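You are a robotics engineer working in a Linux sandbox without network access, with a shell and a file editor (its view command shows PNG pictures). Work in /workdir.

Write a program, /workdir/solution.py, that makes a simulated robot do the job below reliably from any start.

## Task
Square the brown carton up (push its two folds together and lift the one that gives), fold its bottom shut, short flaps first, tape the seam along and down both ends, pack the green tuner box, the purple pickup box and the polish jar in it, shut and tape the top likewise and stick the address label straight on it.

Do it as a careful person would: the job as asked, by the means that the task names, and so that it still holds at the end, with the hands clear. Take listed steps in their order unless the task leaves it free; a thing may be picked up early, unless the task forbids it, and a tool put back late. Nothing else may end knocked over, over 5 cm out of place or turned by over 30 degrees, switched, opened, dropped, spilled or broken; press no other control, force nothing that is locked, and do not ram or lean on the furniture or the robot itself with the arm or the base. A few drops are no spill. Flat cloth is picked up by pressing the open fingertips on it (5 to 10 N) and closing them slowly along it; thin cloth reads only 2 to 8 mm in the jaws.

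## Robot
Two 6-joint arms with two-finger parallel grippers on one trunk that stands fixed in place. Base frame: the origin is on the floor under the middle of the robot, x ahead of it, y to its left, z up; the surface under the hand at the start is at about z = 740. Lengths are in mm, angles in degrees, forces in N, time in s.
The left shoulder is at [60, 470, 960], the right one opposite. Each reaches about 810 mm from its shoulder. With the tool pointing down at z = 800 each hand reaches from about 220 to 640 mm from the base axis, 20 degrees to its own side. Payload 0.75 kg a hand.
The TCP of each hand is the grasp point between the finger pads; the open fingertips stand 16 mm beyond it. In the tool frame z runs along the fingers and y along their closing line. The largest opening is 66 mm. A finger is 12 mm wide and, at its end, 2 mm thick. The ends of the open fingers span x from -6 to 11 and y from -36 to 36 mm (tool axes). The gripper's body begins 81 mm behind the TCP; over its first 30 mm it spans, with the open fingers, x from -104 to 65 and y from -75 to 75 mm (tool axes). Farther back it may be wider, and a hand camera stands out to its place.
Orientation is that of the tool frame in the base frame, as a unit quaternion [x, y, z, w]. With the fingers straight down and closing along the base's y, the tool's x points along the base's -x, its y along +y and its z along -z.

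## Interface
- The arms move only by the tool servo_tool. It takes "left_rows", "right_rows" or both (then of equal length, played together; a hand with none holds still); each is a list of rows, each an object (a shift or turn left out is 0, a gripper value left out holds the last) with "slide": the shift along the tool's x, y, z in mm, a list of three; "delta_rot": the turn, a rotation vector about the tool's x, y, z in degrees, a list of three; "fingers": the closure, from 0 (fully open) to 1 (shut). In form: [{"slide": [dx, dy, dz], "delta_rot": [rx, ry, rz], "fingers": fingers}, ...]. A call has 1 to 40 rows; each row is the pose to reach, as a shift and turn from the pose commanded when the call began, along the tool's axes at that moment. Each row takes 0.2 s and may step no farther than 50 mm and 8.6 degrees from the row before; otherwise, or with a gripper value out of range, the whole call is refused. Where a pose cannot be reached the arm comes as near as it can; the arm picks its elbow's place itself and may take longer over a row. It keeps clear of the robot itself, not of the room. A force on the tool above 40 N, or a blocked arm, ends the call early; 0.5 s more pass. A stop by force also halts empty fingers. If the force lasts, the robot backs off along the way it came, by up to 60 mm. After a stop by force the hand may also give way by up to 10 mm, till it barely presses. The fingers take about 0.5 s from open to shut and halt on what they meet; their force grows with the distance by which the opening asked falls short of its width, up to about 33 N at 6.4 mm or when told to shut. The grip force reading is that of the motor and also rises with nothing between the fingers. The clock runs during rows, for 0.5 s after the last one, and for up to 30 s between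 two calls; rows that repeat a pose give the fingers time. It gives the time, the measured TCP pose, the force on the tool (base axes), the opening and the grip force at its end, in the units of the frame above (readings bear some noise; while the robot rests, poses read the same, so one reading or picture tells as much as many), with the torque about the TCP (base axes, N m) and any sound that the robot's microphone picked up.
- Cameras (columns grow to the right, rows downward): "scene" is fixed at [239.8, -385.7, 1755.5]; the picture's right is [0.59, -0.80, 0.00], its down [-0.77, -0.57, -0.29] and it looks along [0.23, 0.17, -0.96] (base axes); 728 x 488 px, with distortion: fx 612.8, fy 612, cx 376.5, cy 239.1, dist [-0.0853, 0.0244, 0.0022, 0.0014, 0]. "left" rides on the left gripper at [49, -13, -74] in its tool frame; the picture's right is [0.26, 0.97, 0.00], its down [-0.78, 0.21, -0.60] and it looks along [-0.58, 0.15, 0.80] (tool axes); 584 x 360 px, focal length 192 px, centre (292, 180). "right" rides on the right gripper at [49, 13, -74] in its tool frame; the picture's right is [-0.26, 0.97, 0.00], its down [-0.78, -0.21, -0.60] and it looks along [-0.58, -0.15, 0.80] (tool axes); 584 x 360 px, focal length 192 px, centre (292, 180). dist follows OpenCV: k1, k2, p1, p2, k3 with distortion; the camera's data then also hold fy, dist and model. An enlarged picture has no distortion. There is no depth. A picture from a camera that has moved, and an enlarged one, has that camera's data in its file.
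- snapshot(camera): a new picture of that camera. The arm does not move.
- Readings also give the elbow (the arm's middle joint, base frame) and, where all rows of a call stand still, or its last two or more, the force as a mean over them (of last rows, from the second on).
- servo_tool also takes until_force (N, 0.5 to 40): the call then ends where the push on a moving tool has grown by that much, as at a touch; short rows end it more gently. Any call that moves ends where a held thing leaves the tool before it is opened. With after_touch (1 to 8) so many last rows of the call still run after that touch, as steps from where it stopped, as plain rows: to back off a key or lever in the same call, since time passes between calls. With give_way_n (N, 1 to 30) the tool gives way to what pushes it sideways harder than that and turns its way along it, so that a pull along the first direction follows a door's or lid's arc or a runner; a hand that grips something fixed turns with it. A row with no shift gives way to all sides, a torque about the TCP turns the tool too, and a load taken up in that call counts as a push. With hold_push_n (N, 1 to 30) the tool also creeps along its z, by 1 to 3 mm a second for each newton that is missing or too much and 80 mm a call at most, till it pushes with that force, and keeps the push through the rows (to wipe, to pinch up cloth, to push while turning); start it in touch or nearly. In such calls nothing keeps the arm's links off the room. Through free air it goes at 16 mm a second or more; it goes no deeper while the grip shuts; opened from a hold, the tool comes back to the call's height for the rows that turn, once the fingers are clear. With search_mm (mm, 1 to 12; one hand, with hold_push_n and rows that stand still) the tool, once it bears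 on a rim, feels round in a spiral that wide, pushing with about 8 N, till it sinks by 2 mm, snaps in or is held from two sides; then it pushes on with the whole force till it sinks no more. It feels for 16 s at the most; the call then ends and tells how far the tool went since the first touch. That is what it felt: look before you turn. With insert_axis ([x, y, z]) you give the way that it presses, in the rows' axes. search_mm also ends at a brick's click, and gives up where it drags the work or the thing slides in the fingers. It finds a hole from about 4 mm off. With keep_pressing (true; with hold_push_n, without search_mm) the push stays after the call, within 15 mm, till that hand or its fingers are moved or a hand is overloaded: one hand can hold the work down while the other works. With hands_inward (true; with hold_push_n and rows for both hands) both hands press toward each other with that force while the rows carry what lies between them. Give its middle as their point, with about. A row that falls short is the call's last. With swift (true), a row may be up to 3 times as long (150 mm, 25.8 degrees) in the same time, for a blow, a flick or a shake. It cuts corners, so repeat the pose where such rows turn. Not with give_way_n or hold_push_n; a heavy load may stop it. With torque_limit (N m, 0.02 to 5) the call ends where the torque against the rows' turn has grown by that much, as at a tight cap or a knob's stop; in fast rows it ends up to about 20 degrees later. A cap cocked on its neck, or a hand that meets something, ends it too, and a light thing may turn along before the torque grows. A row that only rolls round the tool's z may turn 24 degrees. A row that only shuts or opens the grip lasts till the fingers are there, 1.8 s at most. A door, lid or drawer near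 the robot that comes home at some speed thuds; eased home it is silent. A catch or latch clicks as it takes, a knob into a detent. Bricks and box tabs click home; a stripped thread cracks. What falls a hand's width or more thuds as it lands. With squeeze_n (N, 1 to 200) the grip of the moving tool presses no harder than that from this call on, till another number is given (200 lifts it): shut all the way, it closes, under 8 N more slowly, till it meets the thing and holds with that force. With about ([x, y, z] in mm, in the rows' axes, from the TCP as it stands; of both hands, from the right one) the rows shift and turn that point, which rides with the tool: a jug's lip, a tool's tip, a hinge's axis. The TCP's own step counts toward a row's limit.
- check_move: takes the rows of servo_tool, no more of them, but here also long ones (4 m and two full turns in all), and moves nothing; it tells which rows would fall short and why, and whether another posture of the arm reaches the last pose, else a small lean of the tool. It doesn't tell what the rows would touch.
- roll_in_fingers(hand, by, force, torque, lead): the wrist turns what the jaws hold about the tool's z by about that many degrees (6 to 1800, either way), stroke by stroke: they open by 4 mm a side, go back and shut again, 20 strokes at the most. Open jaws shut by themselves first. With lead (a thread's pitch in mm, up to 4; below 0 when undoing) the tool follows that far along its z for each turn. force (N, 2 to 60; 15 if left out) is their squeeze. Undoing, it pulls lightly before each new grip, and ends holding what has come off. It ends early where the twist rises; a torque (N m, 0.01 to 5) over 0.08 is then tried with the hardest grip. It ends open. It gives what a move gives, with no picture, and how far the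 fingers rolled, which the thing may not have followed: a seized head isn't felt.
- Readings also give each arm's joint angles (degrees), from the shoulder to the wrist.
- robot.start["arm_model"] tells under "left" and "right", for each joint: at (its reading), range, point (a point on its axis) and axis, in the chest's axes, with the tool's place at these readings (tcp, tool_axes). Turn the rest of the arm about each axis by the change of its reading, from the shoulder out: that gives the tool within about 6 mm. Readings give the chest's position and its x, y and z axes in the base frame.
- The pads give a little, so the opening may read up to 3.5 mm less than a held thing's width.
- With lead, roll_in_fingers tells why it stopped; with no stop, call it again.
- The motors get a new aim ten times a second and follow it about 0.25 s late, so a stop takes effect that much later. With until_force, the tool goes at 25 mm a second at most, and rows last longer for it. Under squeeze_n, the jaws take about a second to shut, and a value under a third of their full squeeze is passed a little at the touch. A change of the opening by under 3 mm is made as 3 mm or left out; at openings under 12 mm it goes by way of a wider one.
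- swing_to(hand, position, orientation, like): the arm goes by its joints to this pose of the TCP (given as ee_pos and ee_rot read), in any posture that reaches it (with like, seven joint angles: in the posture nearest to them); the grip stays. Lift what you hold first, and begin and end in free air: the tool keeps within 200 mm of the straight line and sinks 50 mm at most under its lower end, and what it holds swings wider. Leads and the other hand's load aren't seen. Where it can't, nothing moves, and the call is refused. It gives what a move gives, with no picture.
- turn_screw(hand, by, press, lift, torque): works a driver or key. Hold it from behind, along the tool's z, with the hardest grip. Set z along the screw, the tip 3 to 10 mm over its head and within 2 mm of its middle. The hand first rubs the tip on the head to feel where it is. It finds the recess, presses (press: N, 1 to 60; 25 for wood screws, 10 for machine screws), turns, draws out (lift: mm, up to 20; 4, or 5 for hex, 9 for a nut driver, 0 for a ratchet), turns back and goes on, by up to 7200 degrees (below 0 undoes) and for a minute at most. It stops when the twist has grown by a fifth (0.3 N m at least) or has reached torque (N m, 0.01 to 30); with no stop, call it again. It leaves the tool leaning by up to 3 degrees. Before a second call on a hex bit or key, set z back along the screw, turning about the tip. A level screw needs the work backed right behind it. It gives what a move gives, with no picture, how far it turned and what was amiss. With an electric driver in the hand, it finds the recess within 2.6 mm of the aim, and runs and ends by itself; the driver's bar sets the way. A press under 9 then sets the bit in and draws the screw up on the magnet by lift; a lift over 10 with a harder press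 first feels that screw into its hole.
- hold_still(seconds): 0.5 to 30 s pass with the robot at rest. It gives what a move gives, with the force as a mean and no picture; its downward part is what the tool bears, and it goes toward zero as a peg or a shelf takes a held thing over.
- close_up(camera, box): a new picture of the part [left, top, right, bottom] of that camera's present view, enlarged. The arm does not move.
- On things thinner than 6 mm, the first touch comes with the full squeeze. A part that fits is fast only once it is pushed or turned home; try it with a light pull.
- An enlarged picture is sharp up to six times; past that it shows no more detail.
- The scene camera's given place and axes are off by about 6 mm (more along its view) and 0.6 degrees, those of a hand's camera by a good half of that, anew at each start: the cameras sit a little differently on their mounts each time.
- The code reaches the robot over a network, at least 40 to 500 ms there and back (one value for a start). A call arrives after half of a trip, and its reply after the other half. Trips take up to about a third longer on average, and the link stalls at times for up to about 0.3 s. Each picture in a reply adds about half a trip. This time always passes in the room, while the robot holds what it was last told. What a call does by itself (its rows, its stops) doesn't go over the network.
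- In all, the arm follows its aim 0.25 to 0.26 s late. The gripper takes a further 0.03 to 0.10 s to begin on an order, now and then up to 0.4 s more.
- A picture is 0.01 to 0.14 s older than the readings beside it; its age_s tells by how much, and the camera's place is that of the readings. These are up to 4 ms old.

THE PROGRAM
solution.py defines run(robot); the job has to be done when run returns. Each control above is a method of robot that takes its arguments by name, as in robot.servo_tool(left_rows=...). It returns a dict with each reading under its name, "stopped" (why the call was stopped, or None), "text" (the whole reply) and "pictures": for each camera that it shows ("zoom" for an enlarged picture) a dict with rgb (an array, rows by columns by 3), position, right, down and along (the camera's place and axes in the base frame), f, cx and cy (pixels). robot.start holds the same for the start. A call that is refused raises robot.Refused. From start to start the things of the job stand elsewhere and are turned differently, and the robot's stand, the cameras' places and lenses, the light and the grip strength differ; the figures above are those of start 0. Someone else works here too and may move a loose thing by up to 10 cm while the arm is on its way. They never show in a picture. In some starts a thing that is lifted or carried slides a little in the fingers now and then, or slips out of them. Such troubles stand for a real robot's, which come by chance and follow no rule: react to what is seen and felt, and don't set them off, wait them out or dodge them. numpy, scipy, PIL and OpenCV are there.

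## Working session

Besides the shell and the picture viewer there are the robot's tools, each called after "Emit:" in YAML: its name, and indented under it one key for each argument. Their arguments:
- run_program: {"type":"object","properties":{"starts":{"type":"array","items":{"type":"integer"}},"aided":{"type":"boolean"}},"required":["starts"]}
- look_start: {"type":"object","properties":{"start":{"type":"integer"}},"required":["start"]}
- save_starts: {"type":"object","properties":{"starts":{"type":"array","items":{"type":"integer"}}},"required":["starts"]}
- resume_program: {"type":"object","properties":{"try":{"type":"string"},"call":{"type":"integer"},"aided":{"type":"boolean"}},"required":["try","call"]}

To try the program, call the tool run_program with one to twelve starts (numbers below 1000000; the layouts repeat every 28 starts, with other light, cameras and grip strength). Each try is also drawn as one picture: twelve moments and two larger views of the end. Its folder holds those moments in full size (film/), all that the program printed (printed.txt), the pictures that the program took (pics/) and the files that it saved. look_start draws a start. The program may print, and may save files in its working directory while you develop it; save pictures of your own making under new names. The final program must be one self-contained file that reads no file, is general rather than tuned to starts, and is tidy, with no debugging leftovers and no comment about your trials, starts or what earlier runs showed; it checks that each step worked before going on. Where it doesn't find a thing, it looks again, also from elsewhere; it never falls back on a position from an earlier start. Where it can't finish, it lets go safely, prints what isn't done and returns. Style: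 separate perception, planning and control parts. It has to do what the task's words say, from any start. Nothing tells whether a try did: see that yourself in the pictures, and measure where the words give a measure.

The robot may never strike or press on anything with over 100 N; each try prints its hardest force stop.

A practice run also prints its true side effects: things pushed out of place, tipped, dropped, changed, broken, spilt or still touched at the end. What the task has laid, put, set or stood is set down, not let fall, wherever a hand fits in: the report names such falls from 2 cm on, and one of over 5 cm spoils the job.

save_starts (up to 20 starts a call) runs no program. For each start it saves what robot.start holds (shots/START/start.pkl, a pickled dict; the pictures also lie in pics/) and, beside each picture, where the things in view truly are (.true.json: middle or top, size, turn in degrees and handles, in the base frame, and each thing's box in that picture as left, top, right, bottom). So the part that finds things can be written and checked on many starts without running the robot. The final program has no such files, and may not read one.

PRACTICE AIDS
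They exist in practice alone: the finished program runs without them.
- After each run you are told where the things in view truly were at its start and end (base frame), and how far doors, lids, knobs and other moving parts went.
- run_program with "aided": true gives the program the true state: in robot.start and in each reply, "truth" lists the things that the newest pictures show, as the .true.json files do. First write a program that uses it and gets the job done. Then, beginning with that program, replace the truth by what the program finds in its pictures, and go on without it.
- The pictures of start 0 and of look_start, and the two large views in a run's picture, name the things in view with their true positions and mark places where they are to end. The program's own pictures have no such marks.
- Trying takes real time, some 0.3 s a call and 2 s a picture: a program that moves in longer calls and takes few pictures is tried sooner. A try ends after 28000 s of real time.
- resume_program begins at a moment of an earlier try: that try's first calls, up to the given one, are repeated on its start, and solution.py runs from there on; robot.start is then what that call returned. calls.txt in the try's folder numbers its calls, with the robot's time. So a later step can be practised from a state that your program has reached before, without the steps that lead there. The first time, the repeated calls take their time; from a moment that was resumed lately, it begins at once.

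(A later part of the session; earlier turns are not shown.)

```bash
cd /workdir; for i in 030 031 034 038 039; do d=runs/${i}_start4; echo "=== $d"; awk '/^def run/{f=1} f' $d/solution.py | grep -v '^RESUME' | cut -c1-260; cut -c1-210 $d/log.txt; done
```

```text
=== runs/030_start4
def run(robot):
    rig=start(robot); F=pose((446,-103.5,740))
    rig.play({'right':[notch(F,x,np.interp(x,(8,20,90),(12,7,4)),np.interp(x,(8,60,90),(0,0,-3))) for x in np.arange(10,91,2.5)]}); show(rig,'90'); snap(rig)
    L=rig.goal('left'); rig.move('left',shifted(L,(0,25,40)),shifted(L,(-20,130,170)),mm=15)
    for a,b in ((90,115),(115,137),(137,88)):
        rig.play({'right':[notch(F,x,4,-3 if b>a else 2) for x in np.linspace(a,b,10)[1:]]}); show(rig,'th %d'%b,'right'); snap(rig)
    rig.move('right',shifted(rig.goal('right'),(0,-10,70)),mm=12); r=snap(rig); C=carton_truth(r)
    F=pose((*C[:2,3],740),rz(np.degrees(np.arctan2(C[1,2],C[0,2])))); W=pose((410,-170,740),rz(28))
    e,g=best_stand(F,W); print(e,g); P=stand_path(F,W,g); T=P[0]
    rig.swing('right',posture('right',shifted(T,(0,0,130)))); rig.move('right',T,fingers=0.3); rig.move('right',P[1],mm=12); rig.grip('right',1); show(rig,'gripped','right')
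    for a in (0,30,60):
        rig.play({'right':[stand_pose(F,W,p,g) for p in np.arange(a+3,a+31,3)]}); show(rig,'phi %d'%(a+30),'right'); carton_truth(snap(rig))
    rig.grip('right',0.3); rig.move('right',*P[-2:],mm=12); show(rig,'off','right'); U=upright(carton_truth(snap(rig)))
    for h in HANDS:
        T=short_pose(U,h,-22); rig.swing(h,posture(h,shifted(T,(0,0,70)))); rig.move(h,T,fingers=0.4)
    a0=-22
    for a in (10,50,90,135):
        rig.play({h:[short_pose(U,h,x) for x in np.linspace(a0,a,9)[1:]] for h in HANDS}); a0=a; show(rig,'a %d'%a); snap(rig)
    rig.play({h:[short_pose(U,h,x) for x in np.linspace(135,60,12)[1:]] for h in HANDS}); show(rig,'back'); carton_truth(snap(rig))



[90] t=80 | L 405,13,740 lag -5,2,-9 rot 1,1,0 F -2,7,10 w 0 | R 421,-189,928 lag 0,-1,-5 rot 0,0,0 F -11,-7,5 w 66
     ~ C 447,-104,743 y-90.0 t0; leaflet 784,-200,873 y-90.0 t0; wall 92
[th 115] t=87 | R 421,-117,911 lag 0,0,-4 rot 0,0,0 F -10,-10,2 w 66
     ~ C 448,-104,742 y-90.0 t0; leaflet 784,-200,873 y-90.0 t0; wall 116
[th 137] t=90 | R 425,-76,881 lag -4,10,-12 rot 0,0,1 F -20,-29,16 w 66
     ~ C 443,-108,745 y-93.0 t3; wall 135; Blrfb 1,0,3,0; Tlrfb 15,0,0,-10
[th 88] t=93 | R 419,-195,928 lag 2,0,0 rot 0,0,0 F 12,6,0 w 66
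     ~ C 436,-107,742 y-92.0 t0; leaflet 784,-200,873 y-90.0 t0; wall 90; Blrfb 1,0,1,0; Tlrfb 2,0,0,-1
     ~ C 436,-107,742 y-92.0 t0; leaflet 784,-200,873 y-90.0 t0; wall 76; Blrfb 1,0,1,0; Tlrfb 2,0,-,-1
     carton 435,-128,826 ex 4,100,7 ez 100,-4,0
-4.071973886453748 (1, 25, 12)
[gripped] t=104 | R 350,-2,853 lag -2,0,-3 rot 0,0,0 F -2,-10,4 w 2
[phi 30] t=107 | R 309,-67,953 lag 1,-1,4 rot 0,0,0 F 3,14,-2 w 2
     ~ C 373,-175,809 y-70.0 t30; wall 90; Blrfb 0,0,1,0; Tlrfb 2,-,0,-1
     carton 413,-160,885 ex -35,94,1 ez 81,31,-49
[phi 60] t=110 | R 327,-77,999 lag 2,2,1 rot 0,0,0 F -8,-12,-7 w 2 q 60,12,85,170,-68,-146
     ~ C 342,-204,861 y-60.0 t60; wall 88; Blrfb -2,0,1,0; Tlrfb 2,-,0,-1
     carton 408,-169,905 ex -50,87,3 ez 42,28,-86
unreachable right [[  60   12   85  170  -68 -145]
 [  59   15   80  172  -72 -147]
 [  58   17   76  174  -76 -149]
 [  57   20   71  176  -81 -151]
 [  56   24   66  177  -85 -152]
 [  55   27   61  179  -89 -153]
 [  54   31   56  180  -94 -154]
 [  53   35   50 -179  -99 -154]
 [  53   39   43 -177 -104 -155]
 [  52   45   34 -176 -110 -155]
 [  51   54   18 -175 -119 -155]]
=== runs/031_start4
def run(robot):
    rig=start(robot); F=pose((446,-103.5,740))
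    F2=shifted(F,(0,-60,0))
    rig.both(shifted(rig.goal('left'),(0,0,9)),rig.goal('right'))
    rig.both(shifted(rig.goal('left'),(0,-58,0)),shifted(rig.goal('right'),(0,-60,0)),mm=8); F=F2; show(rig,'slid'); snap(rig)
    L=rig.goal('left'); rig.move('left',shifted(L,(0,25,40)),shifted(L,(-20,130,170)),mm=15)
    for a,b in ((90,115),(115,131),(131,131),(131,131),(131,92)):
        rig.play({'right':[notch(F,x,4,-3 if b>a else 2) for x in np.linspace(a,b,10)[1:]]}); show(rig,'th %d'%b,'right'); snap(rig)
    rig.move('right',shifted(rig.goal('right'),(0,0,70)),mm=12); r=snap(rig); C=carton_truth(r)
    F=pose((*C[:2,3],740),rz(np.degrees(np.arctan2(C[1,2],C[0,2])))); W=pose((410,-170,740),rz(28))
    W=pose((400,-180,740),rz(28)); e,g=best_stand(F,W); print(e,g); P=stand_path(F,W,g); T=P[0]
    rig.swing('right',posture('right',shifted(T,(0,0,130)))); rig.move('right',T,fingers=0.3); rig.move('right',P[1],mm=12); rig.grip('right',1); show(rig,'gripped','right')
    for a in (0,30,60):
        rig.play({'right':[stand_pose(F,W,p,g) for p in np.arange(a+3,a+31,3)]}); show(rig,'phi %d'%(a+30),'right'); carton_truth(snap(rig))
    rig.grip('right',0.3); rig.move('right',*P[-2:],mm=12); show(rig,'off','right'); U=upright(carton_truth(snap(rig)))
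    for h in HANDS:
        T=short_pose(U,h,-22); rig.swing(h,posture(h,shifted(T,(0,0,70)))); rig.move(h,T,fingers=0.4)
    a0=-22
    for a in (10,50,90,135):
        rig.play({h:[short_pose(U,h,x) for x in np.linspace(a0,a,9)[1:]] for h in HANDS}); a0=a; show(rig,'a %d'%a); snap(rig)
    rig.play({h:[short_pose(U,h,x) for x in np.linspace(135,60,12)[1:]] for h in HANDS}); show(rig,'back'); carton_truth(snap(rig))


[slid] t=84 | L 404,-36,740 lag -4,-6,0 rot 0,0,-1 F -9,15,9 w 0 | R 422,-251,928 lag -1,1,-5 rot 0,0,0 F 12,4,4 w 66
     ~ C 450,-155,742 y-90.0 t0; wall 87
[th 115] t=90 | R 422,-176,914 lag 0,-2,-7 rot -1,1,0 F -7,-5,6 w 66
     ~ C 450,-155,742 y-90.0 t0; wall 114
[th 131] t=93 | R 420,-136,886 lag 1,-2,-4 rot 0,0,0 F -10,-6,3 w 66
     ~ C 448,-161,742 y-90.0 t0; wall 132
[th 131] t=96 | R 419,-137,886 lag 2,-1,0 rot 0,0,0 F 2,1,-4 w 66
     ~ C 446,-161,742 y-91.0 t0; wall 131
[th 131] t=99 | R 419,-137,887 lag 2,-1,0 rot 0,0,0 F 4,2,-3 w 66
     ~ C 447,-160,742 y-91.0 t0; wall 131
[th 92] t=102 | R 420,-243,928 lag 1,-1,0 rot 0,0,0 F 12,5,-2 w 66
     ~ C 447,-160,742 y-90.0 t0; wall 92
     ~ C 447,-160,742 y-91.0 t0; wall 83
     carton 446,-170,828 ex 1,100,3 ez 100,-1,0
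10.52942908661231 (1, 50, 5)
[gripped] t=113 | R 356,-48,881 lag 0,1,-3 rot 0,0,0 F -3,-11,5 w 2
[phi 30] t=116 | R 318,-83,976 lag -1,0,4 rot 1,0,0 F 3,13,-2 w 2
     ~ C 371,-194,809 y-69.0 t30; wall 90; Tlrfb 0,-,1,0
     carton 412,-179,885 ex -36,93,1 ez 81,32,-50
[phi 60] t=119 | R 340,-76,1011 lag 0,1,2 rot 0,0,0 F -7,-12,-7 w 2
     ~ C 334,-213,860 y-60.0 t60; wall 88; Blrfb -2,0,0,0; Tlrfb 0,-,1,0
     carton 401,-178,903 ex -50,87,3 ez 42,27,-87
[phi 90] t=122 | R 385,-51,974 lag 0,1,-3 rot 0,0,0 F -17,-20,-8 w 2
     ~ C 343,-206,879 y-49.0 t90; wall 76; Blrfb -1,0,0,0; Tlrfb 0,0,1,0
     carton 419,-165,879 ex -60,80,2 ez -1,2,-100
[off] t=126 | R 393,-46,1024 lag 0,0,1 rot 0,0,0 F 11,16,5 w 46
     ~ C 342,-204,876 y-49.0 t90; wall 76; Blrfb -1,0,0,0; Tlrfb 0,0,1,0
     carton 418,-164,876 ex -59,80,0 ez 0,0,-100
=== runs/034_start4
def run(robot):
    rig=start(robot); C=carton_truth(snap(rig))
    F=pose((*C[:2,3],740),rz(np.degrees(np.arctan2(C[1,2],C[0,2])))); W=pose((400,-180,740),rz(28))
    e,g=best_stand(F,W); print(e,g); P=stand_path(F,W,g); T=P[0]
    travel(rig,'right',shifted(T,(0,0,110)),FIX4+[Block(F@pose((0,0,88)),(273,250,177))],0.3); rig.move('right',T,P[1],mm=15); rig.grip('right',1); show(rig,'gripped','right')
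    for a in (0,60):
        rig.play({'right':[stand_pose(F,W,p,g) for p in np.arange(a+2.5,min(a+61,91),2.5)]}); show(rig,'phi','right'); carton_truth(snap(rig))
    rig.grip('right',0.3); rig.move('right',*P[-2:],mm=12); show(rig,'off','right')
    for k in (-1,1):
        U=seam_truth(snap(rig)) if not hasattr(robot,'pics') else W@pose((0,0,183),rz(90))
        travel(rig,'right',short_pose(U,k,-15,98),FIX4+[carton_block(U)],0); rig.move('right',short_pose(U,k,-15,76),mm=10)
        a0=-15
        for a in (20,50,90,135):
            rig.play({'right':[short_pose(U,k,x,spiral(x)) for x in np.linspace(a0,a,9)[1:]]}); a0=a; show(rig,'a %d'%a,'right'); seam_truth(snap(rig))
        rig.play({'right':[short_pose(U,k,x,50) for x in np.linspace(135,70,8)[1:]]}); rig.move('right',shifted(rig.goal('right'),(0,0,85)))
    seam_truth(snap(rig))


     ~ C 447,-160,742 y-91.0 t0; wall 83
     carton 446,-170,828 ex 1,100,3 ez 100,-1,0
10.52942908661231 (1, 50, 5)
[gripped] t=116 | R 356,-48,879 lag 0,0,-2 rot 0,0,0 F -3,-11,5 w 2
[phi] t=121 | R 267,-113,1008 lag 1,1,2 rot 0,0,0 F -6,-10,-6 w 2
     ~ C 264,-250,859 y-59.0 t60; wall 87; Blrfb -1,0,0,0; Tlrfb 0,0,1,0
     carton 331,-214,902 ex -51,86,2 ez 42,27,-87
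[phi] t=125 | R 385,-51,973 lag 1,1,-2 rot 0,0,0 F -18,-21,-9 w 2
     ~ C 326,-218,880 y-59.0 t90; wall 86; Tlrfb 0,0,1,0
     carton 403,-177,879 ex -50,86,2 ez -1,2,-100
[off] t=129 | R 392,-45,1023 lag 1,-1,1 rot 0,0,0 F 11,15,4 w 46
[a 20] t=136 | R 453,-233,990 lag -1,2,-1 rot 0,0,0 F 2,-1,6 w 66
     ~ C 316,-198,876 y-59.0 t90; wall 82; Blrfb 0,1,0,0; Tlrfb 0,0,1,0
     seam 395,-162,923 yaw 31
[a 50] t=139 | R 444,-216,960 lag 0,0,0 rot 0,0,0 F 3,0,6 w 66
     ~ C 307,-181,876 y-57.0 t90; wall 82; Blrfb 0,1,0,0; Tlrfb 0,0,1,0
     seam 386,-145,923 yaw 32
[a 90] t=142 | R 441,-206,935 lag -3,1,-7 rot 0,1,0 F 4,0,14 w 66
     ~ C 302,-176,876 y-57.0 t90; wall 83; Blrfb 0,2,-1,0; Tlrfb 0,0,0,1
     seam 380,-137,923 yaw 33
[a 135] t=144 STOP row 7 (right hand): the force on the tool passed its limit at 40 | R 453,-203,938 lag 0,0,0 rot 0,0,0 F -4,-4,1 w 66
   stops so far: 1, the hardest at 40 N
     ~ C 307,-173,876 y-56.0 t90; wall 83; Blrfb 0,0,-1,0; Tlrfb 0,0,-3,5
     seam 385,-134,923 yaw 33
[a 20] t=154 | R 388,-106,995 lag -1,-2,-7 rot -1,1,0 F 8,14,2 w 66
   stops so far: 1, the hardest at 40 N
     ~ C 298,-173,876 y-57.0 t90; wall 83; Blrfb 0,1,-1,0; Tlrfb 0,0,1,1
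     seam 376,-134,923 yaw 33
[a 50] t=157 | R 396,-122,967 lag -1,-2,-7 rot -1,1,0 F 8,12,2 w 66
   stops so far: 1, the hardest at 40 N
     ~ C 298,-173,876 y-57.0 t90; wall 83; Blrfb 0,1,-1,0; Tlrfb 0,0,1,1
     seam 376,-134,923 yaw 33
[a 90] t=160 | R 402,-132,937 lag -1,-1,-9 rot -1,1,0 F 1,2,5 w 66
   stops so far: 1, the hardest at 40 N
     ~ C 298,-173,876 y-57.0 t90; wall 83; Blrfb 0,1,-1,0; Tlrfb 0,0,1,1
     seam 376,-134,923 yaw 33
[a 135] t=162 | R 397,-120,901 lag -2,-3,-9 rot -1,1,0 F 2,1,6 w 66
   stops so far: 1, the hardest at 40 N
     ~ C 298,-173,876 y-57.0 t90; wall 83; Blrfb 0,1,-1,0; Tlrfb 0,0,1,1
     seam 376,-134,923 yaw 33
     ~ C 298,-173,876 y-57.0 t90; wall 83; Blrfb 0,1,-1,0; Tlrfb 0,0,1,1
     seam 376,-134,923 yaw 33
=== runs/038_start4
def run(robot):
    rig=start(robot); r=snap(rig); U=seam_truth(r); H,_=flap_truth(r,'back bottom'); side=-62*np.sign(H[:3,0]@U[:3,0]); f=int(side>0)
    S=lambda b,w,z=-9: straddle(H,side,f,b,w,25,z)
    print(side,f,S(22,66)[:3,0]@U[:3,0],postures('right',S(22,66))[0],postures('right',S(48,26))[0],postures('left',left_pose(U,87,28,-8))[0])
    travel(rig,'right',S(22,66)@pose((0,0,-25))@pose()if 0 else shifted(S(22,66),(0,0,105)),FIX4+[carton_block(U)],0)
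    travel(rig,'left',left_pose(U,87,28,110),FIX4+[carton_block(U)],1); rig.move('left',left_pose(U,87,28,35)); rig.move('left',left_pose(U,87,28,-12),mm=10); show(rig,'pin','left'); snap(rig)
    rig.move('right',S(22,66),mm=12); show(rig,'down','right'); snap(rig)
    ws=np.linspace(66,26,9)[1:]
    rig.play({'right':[S(b,w) for b,w in zip(np.linspace(22,46,9)[1:],ws)]},{'right':list(1-np.r_[66,ws[:-2],26]/66)}); show(rig,'a45','right'); snap(rig)
    g=(side,f,0); rig.move('right',fold_pose(H,46,46,26,g,58),mm=10); show(rig,'slid','right'); snap(rig)
    rig.play({'right':[fold_pose(H,a,np.interp(a,(46,85),(46,0)),26,g,58) for a in np.linspace(46,96,11)[1:]]}); show(rig,'a92','right'); snap(rig)
    rig.take(robot.hold_still(seconds=3)); rig.move('right',shifted(rig.goal('right'),(0,0,110))); rig.move('left',left_pose(U,87,28,10),left_pose(U,160,28,100)); 
    fold(rig,'right','front bottom',(),96,(0,))
    r=snap(rig); U=seam_truth(r); rig.move('right',shifted(rig.goal('right'),(0,-80,30)))
    rig.move('left',left_pose(U,140,0,110),left_pose(U,85,0,75),fingers=0); rig.move('left',left_pose(U,85,0,-2),mm=10); show(rig,'hold','left'); snap(rig)


     ~ C 328,-217,876 y-62.0 t90; wall 87; Blrfb 62,60,-1,-1; Tlrfb 0,0,1,0
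-62.0 0 -0.9999954794948791 [ 31.7  21.8  84.8  -1.7  51.5 -85.6] [ 32.7   9.5 115.9 -27.    7.6 -60.1] [65.1 33.7 77.5 -5.3 23.9  7. ]
[pin] t=177 | L 340,-117,924 lag 1,2,-12 rot 1,1,0 F 2,-3,8 w 0
     ~ C 328,-217,876 y-62.0 t90; wall 87; Blrfb 104,60,-1,-1; Tlrfb 0,0,1,0
[down] t=180 | R 519,-193,936 lag -1,0,-5 rot 0,0,0 F 2,1,8 w 66
     ~ C 328,-216,876 y-62.0 t90; wall 87; Blrfb 106,92,-1,-1
[a45] t=183 STOP row 8 (right hand): the held thing left the tool; the commanded  | R 501,-200,939 lag 0,0,0 rot 0,0,0 F -2,-1,-1 w 26
     ~ C 311,-219,876 y-64.0 t90; wall 88; Blrfb 104,88,-1,26; Tlrfb 0,0,7,-1
[slid] t=185 | R 470,-217,965 lag 0,-2,-5 rot -1,1,0 F 13,7,-4 w 25
     ~ C 291,-225,876 y-68.0 t82; wall 89; Blrfb 119,84,-1,18; Tlrfb 0,0,3,-1
[a92] t=188 | R 452,-227,935 lag -1,-1,-12 rot -1,1,0 F 2,3,7 w 25
     ~ C 280,-214,876 y-76.0 t90; wall 92; Blrfb 100,81,-1,10; Tlrfb 0,0,1,0
     ~ C 279,-214,876 y-76.0 t90; wall 91; Blrfb 85,64,-1,9; Tlrfb 0,0,1,0
front bottom 18.553904813600454 999.0 (0, 1, 30) 48
[top] t=205 | R 321,-200,997 lag 3,-2,-28 rot -4,3,-1 F -17,-6,17 w 16
     ~ C 311,-203,883 y-75.0 t94; wall 89; Blrfb 68,65,6,5; Tlrfb 0,0,1,16
[end] t=209 | R 356,-193,950 lag -5,-2,-27 rot -2,3,0 F 0,-6,34 w 31
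     ~ C 367,-187,872 y-75.0 t89; wall 89; Blrfb 66,65,-22,5; Tlrfb 0,0,-20,4
     ~ C 346,-196,876 y-76.0 t90; wall 90; Blrfb 66,65,-7,5; Tlrfb 0,0,-5,4
[hold] t=217 | L 410,-96,944 lag 0,4,-22 rot 2,1,0 F 2,-2,5 w 66
     ~ C 346,-196,876 y-76.0 t90; wall 90; Blrfb 66,65,-7,5; Tlrfb 0,0,-5,4
=== runs/039_start4
def run(robot):
    rig=start(robot); r=snap(rig); U=seam_truth(r); H,_=flap_truth(r,'front bottom'); k=np.sign(H[:3,0]@U[:3,0])
    S=lambda b,r=-10,**o: fork(H,k,b,r,**o)
    print(k,postures('left',S(0))[0],postures('left',S(55,48,t=45,x=70))[0],postures('right',right_pose(U,-87,-28,0))[0])
    travel(rig,'right',right_pose(U,-87,-28,110),FIX4+[carton_block(U)],1); rig.move('right',right_pose(U,-87,-28,35)); rig.move('right',right_pose(U,-87,-28,-14),mm=10); show(rig,'pin','right')
    travel(rig,'left',S(0,105),FIX4+[carton_block(U)],0.3); rig.trim('left')
    rig.move('left',S(0,40),mm=15); rig.grip('left',1-14/66); rig.move('left',S(0,-14),mm=8); show(rig,'down','left'); snap(rig)
    rig.play({'left':[S(b,-14) for b in np.linspace(0,32,7)[1:]]},loose=True); show(rig,'b32','left'); snap(rig)
    rig.play({'left':[S(b,r,t=t,x=x) for b,r,t,x in np.linspace((32,-14,50,78),(55,48,45,70),9)[1:]]},loose=True); show(rig,'b55','left'); snap(rig)
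    f=int(rig.goal('left')[:3,1]@H[:3,1]<0); t=max((-45,45),key=lambda t:fold_pose(H,52,52,14,(k*70,f,t))[:3,2]@rig.goal('left')[:3,2]); g=(k*70,f,t)
    rig.play({'left':[fold_pose(H,a,np.interp(a,(55,85),(52,0)),min(26,14+2*(a-55)),g,55) for a in np.linspace(55,96,11)[1:]]},{'left':[0.75,0.65,0.6]},loose=True); show(rig,'a92','left'); snap(rig)
    rig.move('right',right_pose(U,-87,-28,20),right_pose(U,-100,-28,110))
    rig.move('left',left_pose(U,120,40,60),left_pose(U,220,40,110))
    fold(rig,'right','back bottom',(),96,(0,))
    r=snap(rig); U=seam_truth(r); rig.move('right',shifted(rig.goal('right'),(0,-80,30)))
    rig.move('left',left_pose(U,140,0,110),left_pose(U,85,0,75),fingers=0); rig.move('left',left_pose(U,85,0,-2),mm=10); show(rig,'hold','left'); snap(rig)


     ~ C 328,-217,876 y-62.0 t90; wall 87; Blrfb 62,60,-1,-1; Tlrfb 0,0,1,0
-1.0 [ 72.   34.4  77.9 -23.5  19.7  28.9] [ 52.1  39.4  71.4  76.4  45.4 -32.5] [14.1 29.2 78.7 34.1 83.  68.6]
[pin] t=169 | R 472,-240,916 lag 0,-2,-7 rot -1,0,0 F 3,2,8 w 0
[down] t=181 | L 292,-152,927 lag -1,4,-10 rot 1,0,0 F 1,-2,9 w 14
     ~ C 328,-218,876 y-62.0 t90; wall 87; Blrfb 95,109,-1,-1; Tlrfb 0,0,1,0
[b32] t=184 | L 297,-149,930 lag -7,0,-8 rot 1,1,0 F 0,0,7 w 14
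     ~ C 328,-218,876 y-64.0 t90; wall 89; Blrfb 96,109,17,-1
[b55] t=187 | L 331,-134,959 lag 8,3,1 rot 0,1,2 F -17,15,0 w 14
     ~ C 340,-207,902 y-73.0 t99; wall 92; Blrfb 96,122,28,8
[a92] t=190 | L 350,-130,933 lag 5,6,-10 rot 2,0,0 F -1,-4,8 w 27
     ~ C 348,-192,876 y-75.0 t90; wall 92; Blrfb 95,114,11,3; Tlrfb 0,0,-1,7
     ~ C 349,-189,876 y-70.0 t90; wall 89; Blrfb 73,69,7,1; Tlrfb 0,0,0,1
back bottom 0.7547448835568531 999.0 (0, 1, -30) 48
[top] t=204 | R 470,-142,995 lag -1,-3,-26 rot -3,1,1 F 11,5,16 w 20
     ~ C 317,-201,872 y-70.0 t86; wall 89; Blrfb 69,69,6,6; Tlrfb 0,0,15,0
[end] t=208 | R 446,-154,943 lag -2,0,-19 rot -1,2,0 F -6,-4,17 w 28
     ~ C 289,-210,886 y-70.0 t93; wall 89; Blrfb 69,69,6,-1; Tlrfb 0,0,3,0
     ~ C 285,-214,876 y-70.0 t90; wall 89; Blrfb 69,69,6,-1; Tlrfb 0,0,3,0
[hold] t=216 | L 341,-107,929 lag -3,3,-8 rot 1,0,0 F 2,-2,8 w 66
     ~ C 286,-214,876 y-69.0 t90; wall 89; Blrfb 92,69,7,-1; Tlrfb 0,0,3,0
```

```bash
cd /workdir; for i in 028 029 035 036 040 041; do d=runs/${i}_start4; echo "=== $d"; awk '/^def run/{f=1} f' $d/solution.py | grep -v '^RESUME' | cut -c1-300; cut -c1-170 $d/log.txt; done
```

```text
=== runs/028_start4
def run(robot):
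    rig=start(robot); F=pose((445,-115,740))
    L=F@tip_pose((-45,131,1),aim(tilt(-Y,42),Y))@pose(R=rz(180)); print(postures('left',L))
    rig.swing('left',posture('left',shifted(L,(0,0,150)))); rig.grip('left',1); rig.move('left',shifted(L,(0,0,14)))
    rig.touch('left',-Z,30,6); show(rig,'l touch','left')
    rig.swing('right',posture('right',shifted(notch(F,2,-12),(0,0,130))))
    rig.move('right',shifted(notch(F,2,-12),(0,0,10)),fingers=0); show(rig,'r above','right')
    rig.touch('right',-Z,30,2.5,2); show(rig,'r touch','right'); dz=rig.at('right')[2,3]-notch(F,2)[2,3]+1; print('dz',dz)
    rig.move('right',notch(F,2,-12,dz))
    rig.touch('right',Y,50,4); show(rig,'met'); snap(rig)
    pre=(rig.goal('right')[1,3]-notch(F,2,0)[1,3]); print('pre',pre)
    for th in (4,7,11,20,45,70,90):
        a=[x for x in np.arange(2,91,1.) if x<=th and x>MEMO.get('th',2)]; MEMO['th']=th
        rig.play({'right':[notch(F,x,pre,dz) for x in a[::-2][::-1]]}); show(rig,'th %d'%th); snap(rig)
    MEMO.update(pre=pre,dz=dz)


[array([ 42.3,  46.3,  91.5,  71.6,  31.4, 162.1]), array([  42.3,   46.3,   91.5, -108.4,  -31.4,  -17.9])]
[l touch] t=48 | L 399,12,740 lag 1,4,-9 rot 1,0,1 F -9,10,13 w 0
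[r above] t=52 | R 420,-387,767 lag 0,2,-2 rot 0,0,1 F 4,-1,5 w 66
[r touch] t=58 | R 419,-386,754 lag 1,1,-3 rot 0,0,1 F -5,-3,15 w 66
dz 0.06545170333299666
[met] t=67 | L 403,13,740 lag -3,3,-9 rot 1,1,0 F -6,8,9 w 0 | R 419,-361,755 lag 1,3,0 rot 0,0,0 F 2,-5,-4 w 66
     ~ C 446,-104,742 y-90.0 t0; wall 2
pre 14.999999999999943
[th 4] t=69 | L 403,13,740 lag -3,3,-9 rot 1,1,0 F -7,7,10 w 0 | R 416,-361,758 lag 4,4,3 rot 0,-1,0 F 3,-4,-9 w 66
     ~ C 445,-104,743 y-90.0 t0; wall 2
[th 7] t=70 | L 403,13,740 lag -3,3,-9 rot 1,1,0 F -5,7,11 w 0 | R 417,-361,766 lag 3,4,3 rot 0,-1,0 F 5,-5,-9 w 66
     ~ C 445,-104,745 y-90.0 t2; wall 2
[th 11] t=72 | L 403,13,740 lag -3,3,-9 rot 1,1,0 F -5,7,10 w 0 | R 418,-360,778 lag 2,6,2 rot 0,0,0 F 3,-5,-8 w 66
     ~ C 446,-104,749 y-90.0 t3; wall 2
[th 20] t=74 | L 404,13,740 lag -3,3,-9 rot 1,1,0 F -5,8,11 w 0 | R 420,-358,802 lag 0,10,2 rot 1,0,0 F -2,-11,-8 w 66
     ~ C 446,-103,756 y-90.0 t7; wall 2
[th 45] t=77 | L 409,17,740 lag -8,-1,-9 rot 1,1,-1 F -5,14,15 w 0 | R 426,-330,861 lag -6,24,0 rot 2,1,1 F -2,-21,-2 w 66
     ~ C 452,-94,777 y-89.0 t17; wall 2
[th 70] t=81 | L 409,17,740 lag -9,-1,-9 rot 1,0,-1 F -3,12,12 w 0 | R 426,-259,904 lag -5,14,-6 rot 1,2,0 F -6,-16,4 w 66
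     ~ C 457,-88,788 y-87.0 t23; wall 20; Blrfb 0,1,0,0
[th 90] t=83 STOP row 8 (right hand): the force on the tool passed its limit at 44 | L 409,17,740 lag -9,-1,-8 rot 1,0,-1 F -1,2,2 w 0 | R 431,-231,926 lag 0,0,0 rot 0,0,
   stops so far: 1, the hardest at 44 N
     ~ C 460,-89,786 y-86.0 t22; wall 34; Blrfb 0,3,0,-1
=== runs/029_start4
def run(robot):
    rig=start(robot); F=pose((445,-115,740))
    dz=0.0
    rig.move('right',notch(F,2,-12,dz))
    rig.touch('right',Y,50,4); show(rig,'met'); snap(rig)
    pre=(rig.at('right')[1,3]-notch(F,2,0)[1,3]); print('pre',pre)
    rig.move('right',notch(F,2,pre+8,dz)); rig.move('right',notch(F,8,pre+8,dz),mm=4)
    for k in (8,12,16,20,25):
        rig.move('right',notch(F,8,pre+k,dz),mm=4); show(rig,'k %d'%k); snap(rig)
    a=8
    for th in (16,30,60,90):
        rig.play({'right':[notch(F,x,pre+np.interp(x,(8,20),(25,5)),dz) for x in np.arange(a+2,th+1,2)]}); a=th; show(rig,'th %d'%th); snap(rig)
    MEMO.update(pre=pre,dz=dz); snap(rig)


[met] t=68 | L 403,13,740 lag -3,3,-9 rot 1,1,0 F -5,6,10 w 0 | R 419,-364,763 lag 1,3,-1 rot 0,0,0 F 3,-5,-4 w 66
     ~ C 446,-104,742 y-90.0 t0; wall 2
pre 11.634768391435045
[k 8] t=71 | L 404,13,740 lag -3,3,-9 rot 1,1,0 F -5,8,11 w 0 | R 417,-362,776 lag 3,8,4 rot 1,0,0 F -1,-8,-9 w 66
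     ~ C 446,-104,746 y-90.0 t2; wall 2
[k 12] t=73 | L 404,13,740 lag -4,3,-9 rot 1,1,0 F -6,8,12 w 0 | R 418,-361,776 lag 2,11,3 rot 1,0,0 F -1,-11,-6 w 66
     ~ C 446,-104,742 y-90.0 t0; wall 6
[k 16] t=74 | L 405,14,740 lag -5,2,-9 rot 1,1,0 F -6,11,12 w 0 | R 421,-360,778 lag -1,14,2 rot 1,0,0 F -3,-14,-4 w 66
     ~ C 448,-102,742 y-90.0 t0; wall 7
[k 20] t=75 | L 407,15,740 lag -7,1,-9 rot 1,1,-1 F -5,12,12 w 0 | R 423,-358,778 lag -3,16,2 rot 1,0,1 F -3,-18,-3 w 66
     ~ C 450,-101,742 y-90.0 t0; wall 7
[k 25] t=76 | L 409,17,740 lag -9,-1,-9 rot 1,1,-1 F -4,14,13 w 0 | R 425,-357,778 lag -5,19,2 rot 1,1,1 F -2,-21,-1 w 66
     ~ C 452,-100,742 y-90.0 t0; wall 7
[th 16] t=78 | L 410,17,740 lag -9,-1,-9 rot 1,1,-1 F -3,11,13 w 0 | R 421,-354,798 lag -1,8,2 rot 1,0,0 F 1,-7,-8 w 66
     ~ C 451,-100,743 y-91.0 t1; wall 12
[th 30] t=81 | L 409,17,740 lag -9,-1,-9 rot 1,1,-1 F -3,10,13 w 0 | R 421,-343,827 lag -1,11,1 rot 1,0,1 F -2,-11,-6 w 66
     ~ C 450,-100,742 y-91.0 t0; wall 24
[th 60] t=85 | L 410,17,740 lag -9,-2,-9 rot 1,1,-1 F -3,12,11 w 0 | R 427,-281,899 lag -6,11,-12 rot 0,2,1 F -7,-13,8 w 66
     ~ C 452,-99,742 y-90.0 t0; wall 57
[th 90] t=89 | L 410,17,740 lag -9,-1,-9 rot 1,1,-1 F -3,10,11 w 0 | R 426,-189,928 lag -5,-3,-25 rot -2,3,1 F -12,-8,21 w 65
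     ~ C 452,-100,743 y-90.0 t1; wall 91
     ~ C 452,-100,743 y-90.0 t1; wall 91
=== runs/035_start4
def run(robot):
    rig=start(robot); rig.move('right',shifted(rig.goal('right'),(0,0,30)))
    for name in ('right bottom','left bottom'):
        r=snap(rig); H,a0=flap_truth(r,name); U=seam_truth(r)
        e,f,side=pinch_plan('right',H); print(name,e,f,side)
        P=lambda a,r=78: pinch_pose(H,a,r,side,f)
        travel(rig,'right',P(0,125),FIX4+[carton_block(U)],0.3); rig.move('right',P(0),mm=12); rig.grip('right',1); show(rig,'pinched','right')
        a0=0
        for a in (15,50):
            rig.play({'right':[P(x) for x in np.linspace(a0,a,9)[1:]]}); a0=a; show(rig,'a %d'%a,'right'); print(rig.reply['right_torque']); seam_truth(snap(rig))
        rig.grip('right',0.5); snap(rig); rig.move('right',P(45,130),mm=12); show(rig,'out','right'); r=snap(rig); H,a0=flap_truth(r,name)
        R=pinch_pose(H,0,0,0,f)[:3,:3]; Q=lambda a,r=62,off=2: tip_pose(on_flap(H,a,r,side,off),R)
        rig.move('right',shifted(Q(0),(0,0,70)),fingers=1); rig.move('right',Q(max(0,a0 or 30)-15,62,8),mm=15); a0=max(0,a0 or 30)-15
        for a in (90,120):
            rig.play({'right':[Q(x) for x in np.linspace(a0,a,9)[1:]]}); show(rig,'a %d'%a,'right'); seam_truth(snap(rig))
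            rig.play({'right':[Q(x) for x in np.linspace(a,40,7)[1:]]}); a0=40; seam_truth(snap(rig))
        rig.move('right',shifted(rig.goal('right'),(0,0,85)))
    seam_truth(snap(rig))


     ~ C 325,-216,876 y-59.0 t90; wall 86; Tlrfb 0,0,1,0
     carton 402,-176,876 ex -49,87,0 ez 0,0,-100
     seam 402,-176,923 yaw 30
right bottom 30.131138314698163 0 -12
[pinched] t=137 | R 454,-287,987 lag 1,0,-2 rot 0,0,0 F -1,0,2 w 2
[a 15] t=139 | R 446,-274,986 lag 1,1,-2 rot 0,0,0 F -6,-6,2 w 2
[0.5, -0.41, 0.14]
     ~ C 324,-216,876 y-59.0 t90; gun 464,-541,769 y10.0 t0; wall 85; Blrfb 0,13,0,0; Tlrfb 0,0,1,0
     seam 402,-178,923 yaw 30
[a 50] t=142 | R 431,-244,966 lag 1,0,-3 rot 0,0,0 F -10,-12,0 w 2
[0.47, 0.05, 0.31]
     ~ C 324,-216,876 y-59.0 t90; gun 464,-541,769 y10.0 t0; wall 85; Blrfb 0,48,0,-1; Tlrfb 0,0,1,0
     seam 402,-177,923 yaw 30
     ~ C 321,-211,876 y-59.0 t90; gun 464,-541,769 y10.0 t0; wall 84; Blrfb 0,34,0,-1; Tlrfb 0,0,1,0
[out] t=146 | R 417,-216,1003 lag 1,1,1 rot 0,0,0 F 0,-2,-8 w 32
     ~ C 309,-188,876 y-59.0 t90; wall 84; Blrfb 0,21,0,-1; Tlrfb -,0,1,0
     carton 387,-150,876 ex -48,87,0 ez 0,0,-100
[a 90] t=152 | R 411,-204,930 lag 0,0,-3 rot 0,0,0 F 3,0,9 w 0
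     ~ C 282,-128,876 y-58.0 t90; gun 464,-541,769 y10.0 t0; wall 81; Blrfb 0,23,0,-1
     seam 362,-93,923 yaw 31
     ~ C 282,-128,876 y-58.0 t90; gun 464,-541,769 y10.0 t0; wall 81; Blrfb 0,21,0,-1
     seam 362,-93,923 yaw 31
[a 120] t=157 | R 415,-206,912 lag 0,-4,-16 rot -1,1,1 F 7,8,28 w 0
     ~ C 284,-124,877 y-58.0 t90; gun 464,-541,769 y10.0 t0; wall 81; Blrfb 0,24,0,-1; Tlrfb -,0,-1,3
     seam 364,-89,923 yaw 31
     ~ C 280,-123,876 y-59.0 t90; gun 464,-541,769 y10.0 t0; wall 81; Blrfb 0,21,0,-1; Tlrfb -,0,0,1
     seam 360,-89,923 yaw 31
     ~ C 280,-123,876 y-59.0 t90; gun 464,-541,769 y10.0 t0; wall 81; Blrfb 0,21,0,-1; Tlrfb -,0,0,1
     carton 361,-89,876 ex -47,88,0 ez 1,0,-100
     seam 360,-89,923 yaw 31
left bottom 18.576614848222007 1 12
[pinched] t=168 | R 283,10,985 lag 3,0,1 rot 0,0,0 F 10,22,5 w 2
[a 15] t=170 | R 292,-5,983 lag 1,1,0 rot 0,0,0 F 10,18,4 w 2
[-0.53, 0.1, 0.02]
     ~ C 282,-124,877 y-59.0 t90; wall 81; Blrfb 13,21,0,-1; Tlrfb -,0,0,1
     seam 362,-90,923 yaw 30
[a 50] t=173 | R 305,-33,967 lag 0,0,-4 rot 0,0,0 F 4,4,5 w 2
[-0.41, -0.03, 0.3]
     ~ C 283,-126,877 y-60.0 t90; wall 82; Blrfb 46,21,-5,-1; Tlrfb -,0,0,1
     seam 363,-92,923 yaw 30
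     ~ C 287,-136,876 y-59.0 t90; wall 83; Blrfb 31,21,-1,-1; Tlrfb -,0,0,1
[out] t=177 | R 317,-64,1001 lag 1,0,3 rot 0,0,0 F 0,0,-8 w 32
     ~ C 297,-157,876 y-58.0 t90; wall 83; Blrfb 20,21,-1,-1; Tlrfb -,0,0,1
     carton 376,-120,876 ex -49,87,0 ez 0,0,-100
[a 90] t=183 | R 327,-78,930 lag -1,0,-2 rot 0,0,0 F 6,11,5 w 0
     ~ C 328,-215,876 y-55.0 t90; wall 82; Blrfb 23,21,-1,-1; Tlrfb 0,0,0,1
     seam 405,-174,923 yaw 34
     ~ C 328,-216,876 y-55.0 t90; wall 82; Blrfb 20,21,-1,-1; Tlrfb 0,0,0,1
     seam 405,-176,923 yaw 34
[a 120] t=188 | R 326,-69,913 lag -2,-3,-17 rot -2,1,-1 F 4,3,20 w 0
     ~ C 328,-214,882 y-55.0 t90; wall 82; Blrfb 28,21,-1,-1; Tlrfb -,0,0,1
     seam 404,-172,923 yaw 34
     ~ C 331,-222,876 y-55.0 t90; wall 82; Blrfb 20,21,-1,-1; Tlrfb 0,0,0,1
     seam 408,-183,923 yaw 34
     ~ C 331,-222,876 y-55.0 t90; wall 82; Blrfb 20,21,-1,-1; Tlrfb 0,0,0,1
     seam 408,-183,923 yaw 34
=== runs/036_start4
def run(robot):
    rig=start(robot); rig.move('right',shifted(rig.goal('right'),(0,0,30)))
    for name in ('right bottom','left bottom'): fold(rig,'right',name,('front bottom','back bottom'),122)
    fold(rig,'right','back bottom',('front bottom',),92,(0,))
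    fold(rig,'right','front bottom',(),92,(0,))
    snap(rig)


     ~ C 325,-216,876 y-59.0 t90; wall 86
right bottom 31.51489690408971 8.42933891954765 (-10, 0, 0) 48
[top] t=139 | R 434,-247,967 lag 1,2,-2 rot 0,0,0 F -9,-12,0 w 2
     ~ C 324,-216,877 y-59.0 t90; wall 86; Blrfb 0,46,0,0; Tlrfb -,0,1,0
[end] t=143 | R 425,-225,899 lag 1,-2,-5 rot -1,0,0 F 2,4,11 w 30
     ~ C 329,-213,876 y-61.0 t90; wall 87; Blrfb 0,117,0,-1; Tlrfb -,0,0,1
     ~ C 327,-214,876 y-61.0 t90; wall 87; Blrfb 0,61,0,-1
left bottom 25.703140497235708 9.044177567861071 (0, 1, 0) 48
[top] t=155 | R 367,-109,967 lag 0,-1,-3 rot 0,0,0 F 2,2,5 w 2
     ~ C 329,-214,877 y-62.0 t90; wall 87; Blrfb 45,61,0,-1
[end] t=159 | R 377,-128,898 lag -1,2,-4 rot 0,1,0 F 4,2,9 w 30
     ~ C 329,-216,876 y-62.0 t90; wall 87; Blrfb 119,60,-1,-1; Tlrfb 0,-,0,1
     ~ C 328,-217,876 y-62.0 t90; wall 87; Blrfb 62,60,-1,-1; Tlrfb 0,-,1,-
back bottom 19.462831894776564 -1.6737472794749144 (0, 1, -30) 48
[top] t=172 | R 445,-159,996 lag -1,-3,-27 rot -3,0,1 F 11,5,19 w 21
     ~ C 298,-237,872 y-62.0 t85; wall 90; Blrfb 62,60,-1,5
[end] t=175 | R 423,-173,942 lag -3,-2,-15 rot -1,2,0 F 6,0,17 w 30
     ~ C 274,-249,889 y-61.0 t94; wall 87; Blrfb 62,61,-1,0; Tlrfb 0,0,3,0
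     ~ C 264,-254,876 y-61.0 t90; wall 87; Blrfb 62,60,-1,0; Tlrfb 0,0,3,0
front bottom 11.869591909103548 999.0 (0, 1, 30) 48
[top] t=191 | R 301,-231,993 lag 4,-1,-25 rot -4,2,-1 F -19,-12,24 w 20 q 27,23,84,33,115,-79
     ~ C 295,-236,884 y-62.0 t94; wall 89; Blrfb 62,60,5,0; Tlrfb 0,0,3,-
[end] t=192 STOP row 3 (right hand): the force on the tool passed its limit at 40 | R 303,-230,983 lag 0,0,0 rot 0,0,0 F 5,2,-5 w 32 q 27,25,84,33,115,-79
   stops so far: 1, the hardest at 40 N
     ~ C 300,-235,890 y-61.0 t95; wall 89; Blrfb 62,60,4,0; Tlrfb 0,0,1,-
     ~ C 317,-226,876 y-59.0 t90; wall 88; Blrfb 62,60,1,0; Tlrfb 0,0,1,-
=== runs/040_start4
def run(robot):
    rig=start(robot); r=snap(rig); U=seam_truth(r); H,_=flap_truth(r,'back bottom'); k=np.sign(H[:3,0]@U[:3,0])
    S=lambda b,r=-8,**o: low(H,k,b,r,**o)
    travel(rig,'right',right_pose(U,-87,28,110),FIX4+[carton_block(U)],1); rig.move('right',right_pose(U,-87,28,35)); rig.move('right',right_pose(U,-87,28,-14),mm=10); show(rig,'pin','right')
    travel(rig,'left',S(0,105),FIX4+[carton_block(U)],0.3); rig.trim('left')
    rig.move('left',S(0,40),mm=15); rig.grip('left',1-18/66); rig.move('left',S(0),mm=8,push=-3*Z); rig.grip('left',1); show(rig,'down','left'); snap(rig)
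    rig.play({'left':[S(b) for b in np.linspace(0,42,9)[1:]]},loose=True); show(rig,'b42','left'); r=snap(rig)
    H2,a=flap_truth(r,'back bottom'); a=a if a>20 else 40
    _,e,c,g,top=fold_plan('right',H2,96,[standing(flap_truth(r,'front bottom')[0],240)],(-k*65,)); print(e,c,g,top)
    rig.move('right',right_pose(U,-87,28,20),right_pose(U,-100,28,110)); snap(rig)
    travel(rig,'right',fold_pose(H2,a,a,3.5,g,110),FIX4+[carton_block(U,75)],0.4); rig.move('right',fold_pose(H2,a,a,3.5,g),mm=12); rig.grip('right',1); show(rig,'over')
    rig.grip('left',0.7,loose=True); rig.move('left',rig.goal('left')@pose((0,0,-110)),mm=15,push=0*Z,loose=True); show(rig,'out'); snap(rig)
    A,B=fold_paths(H2,g,top,92)
    rig.play({'right':[fold_pose(H2,x,x,3.5,g) for x in np.linspace(a,top,3)[1:]]+B},{'right':[1,1,1,0.77,0.66,0.545]},loose=True)
    rig.move('right',fold_pose(H2,92,0,0,g,52),fingers=1,push=-12*Z,loose=True); show(rig,'flat','right'); r=snap(rig); U=seam_truth(r)
    H,_=flap_truth(r,'front bottom'); k=np.sign(H[:3,0]@U[:3,0]); T=low(H,k,0,62,x=85); f=int(T[:3,1]@H[:3,1]<0); g=(k*85,f,max((-45,45),key=lambda t:fold_pose(H,0,0,3,(0,f,t))[:3,2]@T[:3,2]))
    A,B=fold_paths(H,g,48,92)
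    travel(rig,'left',shifted(A[0],(0,0,45)),FIX4+[carton_block(U)],0.3); rig.move('left',A[0],mm=12); rig.grip('left',1)
    rig.play({'left':A[1:]},loose=True); show(rig,'top','left'); snap(rig)
    rig.play({'left':B},{'left':[1,0.77,0.66,0.545]},loose=True); show(rig,'end','left'); r=snap(rig); U=seam_truth(r)
    rig.move('left',left_pose(U,85,0,10),fingers=0,push=-8*Z,loose=True); rig.move('left',left_pose(U,85,0,9),push=-14*Z)
    rig.move('right',shifted(rig.goal('right'),(0,0,90)),push=0*Z); show(rig,'hold','left'); snap(rig)


     ~ C 328,-217,876 y-62.0 t90; wall 87; Blrfb 62,60,-1,-1; Tlrfb 0,0,1,0
[pin] t=171 | R 422,-266,915 lag 0,-3,-5 rot -1,0,0 F 3,2,8 w 0
[down] t=184 | L 446,-73,924 lag 0,2,-1 rot 0,0,0 F 0,0,8 w 3
     ~ C 328,-223,876 y-61.0 t90; wall 88; Blrfb 92,110,-1,0; Tlrfb 0,0,1,0
[b42] t=187 | L 447,-71,927 lag 1,2,-2 rot 2,-1,-1 F 1,-1,9 w 7
     ~ C 333,-221,876 y-60.0 t90; wall 87; Blrfb 99,111,-1,36; Tlrfb 0,0,-1,0
1.8673262594644093 19.273529595506155 (np.float64(-65.0), 1, -30) 30
     ~ C 333,-221,877 y-60.0 t90; wall 87; Blrfb 99,100,-1,37; Tlrfb 0,0,-1,0
[over] t=195 | L 448,-71,926 lag 1,1,-2 rot 2,-1,-1 F -1,0,11 w 6 | R 486,-213,977 lag 1,-2,0 rot 0,0,0 F -10,-4,1 w 2
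[out] t=199 | L 371,-26,981 lag -4,1,2 rot 0,0,-1 F 6,-10,-3 w 20 | R 486,-210,979 lag 2,-4,-1 rot -1,0,0 F -6,-1,1 w 2
     ~ C 332,-220,877 y-59.0 t90; wall 87; Blrfb 82,88,-1,35
[flat] t=204 | R 472,-224,930 lag 2,1,-2 rot 0,0,0 F -11,-3,11 w 3
     ~ C 283,-245,893 y-62.0 t95; wall 88; Blrfb 62,85,-1,7; Tlrfb 0,0,1,-1
[top] t=214 | L 272,-155,997 lag 15,8,-20 rot 2,5,4 F -7,-1,15 w 20
     ~ C 285,-235,893 y-68.0 t97; wall 91; Blrfb 62,78,7,3; Tlrfb 0,0,1,9
[end] t=218 | L 286,-151,964 lag 25,17,-28 rot 4,0,2 F -8,-9,16 w 32
     ~ C 288,-233,887 y-68.0 t95; wall 90; Blrfb 62,78,6,1; Tlrfb 0,0,1,15
[hold] t=222 | L 325,-121,923 lag 15,2,9 rot -2,1,3 F -6,-3,9 w 66
     ~ C 338,-198,868 y-76.0 t63; wall 87; Blrfb 117,71,14,-35; Tlrfb 0,0,0,3
=== runs/041_start4
def run(robot):
    rig=start(robot); r=snap(rig); U=seam_truth(r); H,_=flap_truth(r,'back bottom'); k=np.sign(H[:3,0]@U[:3,0])
    H2,a=flap_truth(r,'back bottom'); a=a if a>20 else 40
    _,e,c,g,top=fold_plan('right',H2,96,[standing(flap_truth(r,'front bottom')[0],240)],(-k*65,-k*85),(58,54,50),a,(-45,-30,0,30,45)); print(e,c,g,top)
    rig.move('right',right_pose(U,-87,28,20),right_pose(U,-100,28,110)); snap(rig)
    travel(rig,'right',fold_pose(H2,a,a,3.5,g,110),FIX4+[carton_block(U,75)],0.4); rig.move('right',fold_pose(H2,a,a,3.5,g),mm=12); rig.grip('right',1); show(rig,'over')
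    rig.grip('left',0.7,loose=True); rig.move('left',rig.goal('left')@pose((0,0,-110)),mm=15,push=0*Z,loose=True); show(rig,'out'); snap(rig)
    A,B=fold_paths(H2,g,top,92)
    rig.play({'right':[fold_pose(H2,x,x,3.5,g) for x in np.linspace(a,top,3)[1:]]+B},{'right':[1,1,1,0.77,0.66,0.545]},loose=True)
    rig.move('right',fold_pose(H2,92,0,0,g,52),fingers=1,push=-12*Z,loose=True); show(rig,'flat','right'); r=snap(rig); U=seam_truth(r)
    H,_=flap_truth(r,'front bottom'); k=np.sign(H[:3,0]@U[:3,0]); T=low(H,k,0,62,x=85); f=int(T[:3,1]@H[:3,1]<0); g=(k*85,f,max((-45,45),key=lambda t:fold_pose(H,0,0,3,(0,f,t))[:3,2]@T[:3,2]))
    A,B=fold_paths(H,g,48,92)
    travel(rig,'left',shifted(A[0],(0,0,45)),FIX4+[carton_block(U)],0.3); rig.move('left',A[0],mm=12); rig.grip('left',1)
    rig.play({'left':A[1:]},loose=True); show(rig,'top','left'); snap(rig)
    rig.play({'left':B},{'left':[1,0.77,0.66,0.545]},loose=True); show(rig,'end','left'); r=snap(rig); U=seam_truth(r)
    rig.move('left',left_pose(U,85,0,10),fingers=0,push=-8*Z,loose=True); rig.move('left',left_pose(U,85,0,9),push=-14*Z)
    rig.move('right',shifted(rig.goal('right'),(0,0,90)),push=0*Z); show(rig,'hold','left'); snap(rig)


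     ~ C 333,-221,876 y-60.0 t90; wall 87; Blrfb 99,111,-1,36; Tlrfb 0,0,-1,0
28.2532207524618 2.9514040176624903 (np.float64(-85.0), 1, -45) 58
     ~ C 333,-221,877 y-60.0 t90; wall 87; Blrfb 99,100,-1,37; Tlrfb 0,0,-1,0
[over] t=195 | L 448,-70,927 lag 1,1,-2 rot 2,-1,-1 F -1,0,10 w 6 | R 496,-231,977 lag 1,-1,0 rot 0,0,0 F -13,-3,0 w 2
[out] t=199 | L 370,-25,980 lag -4,0,2 rot 0,0,-1 F 6,-11,-2 w 20 | R 496,-228,979 lag 2,-4,-2 rot 0,0,0 F -10,-1,0 w 2
     ~ C 331,-221,877 y-59.0 t90; wall 87; Blrfb 82,88,-1,34
[flat] t=205 | R 480,-240,928 lag 4,0,-1 rot 0,-1,0 F -17,-3,9 w 0
     ~ C 359,-209,876 y-59.0 t91; wall 87; Blrfb 90,90,-1,90; Tlrfb 0,0,-1,12
[top] t=215 | L 357,-115,972 lag -2,2,-4 rot 0,1,0 F 4,-7,5 w 2
     ~ C 359,-208,876 y-59.0 t91; wall 87; Blrfb 90,90,43,90; Tlrfb 0,0,-1,13
[end] t=219 | L 370,-110,965 lag 9,11,-39 rot 4,1,0 F -9,7,20 w 31
     ~ C 360,-207,876 y-60.0 t91; wall 87; Blrfb 90,90,47,90; Tlrfb 0,0,-1,13
[hold] t=222 | L 391,-96,933 lag 4,3,-1 rot 0,-1,0 F 0,-4,18 w 66
     ~ C 358,-204,876 y-64.0 t90; wall 87; Blrfb 90,90,90,90; Tlrfb 0,0,-4,6
```

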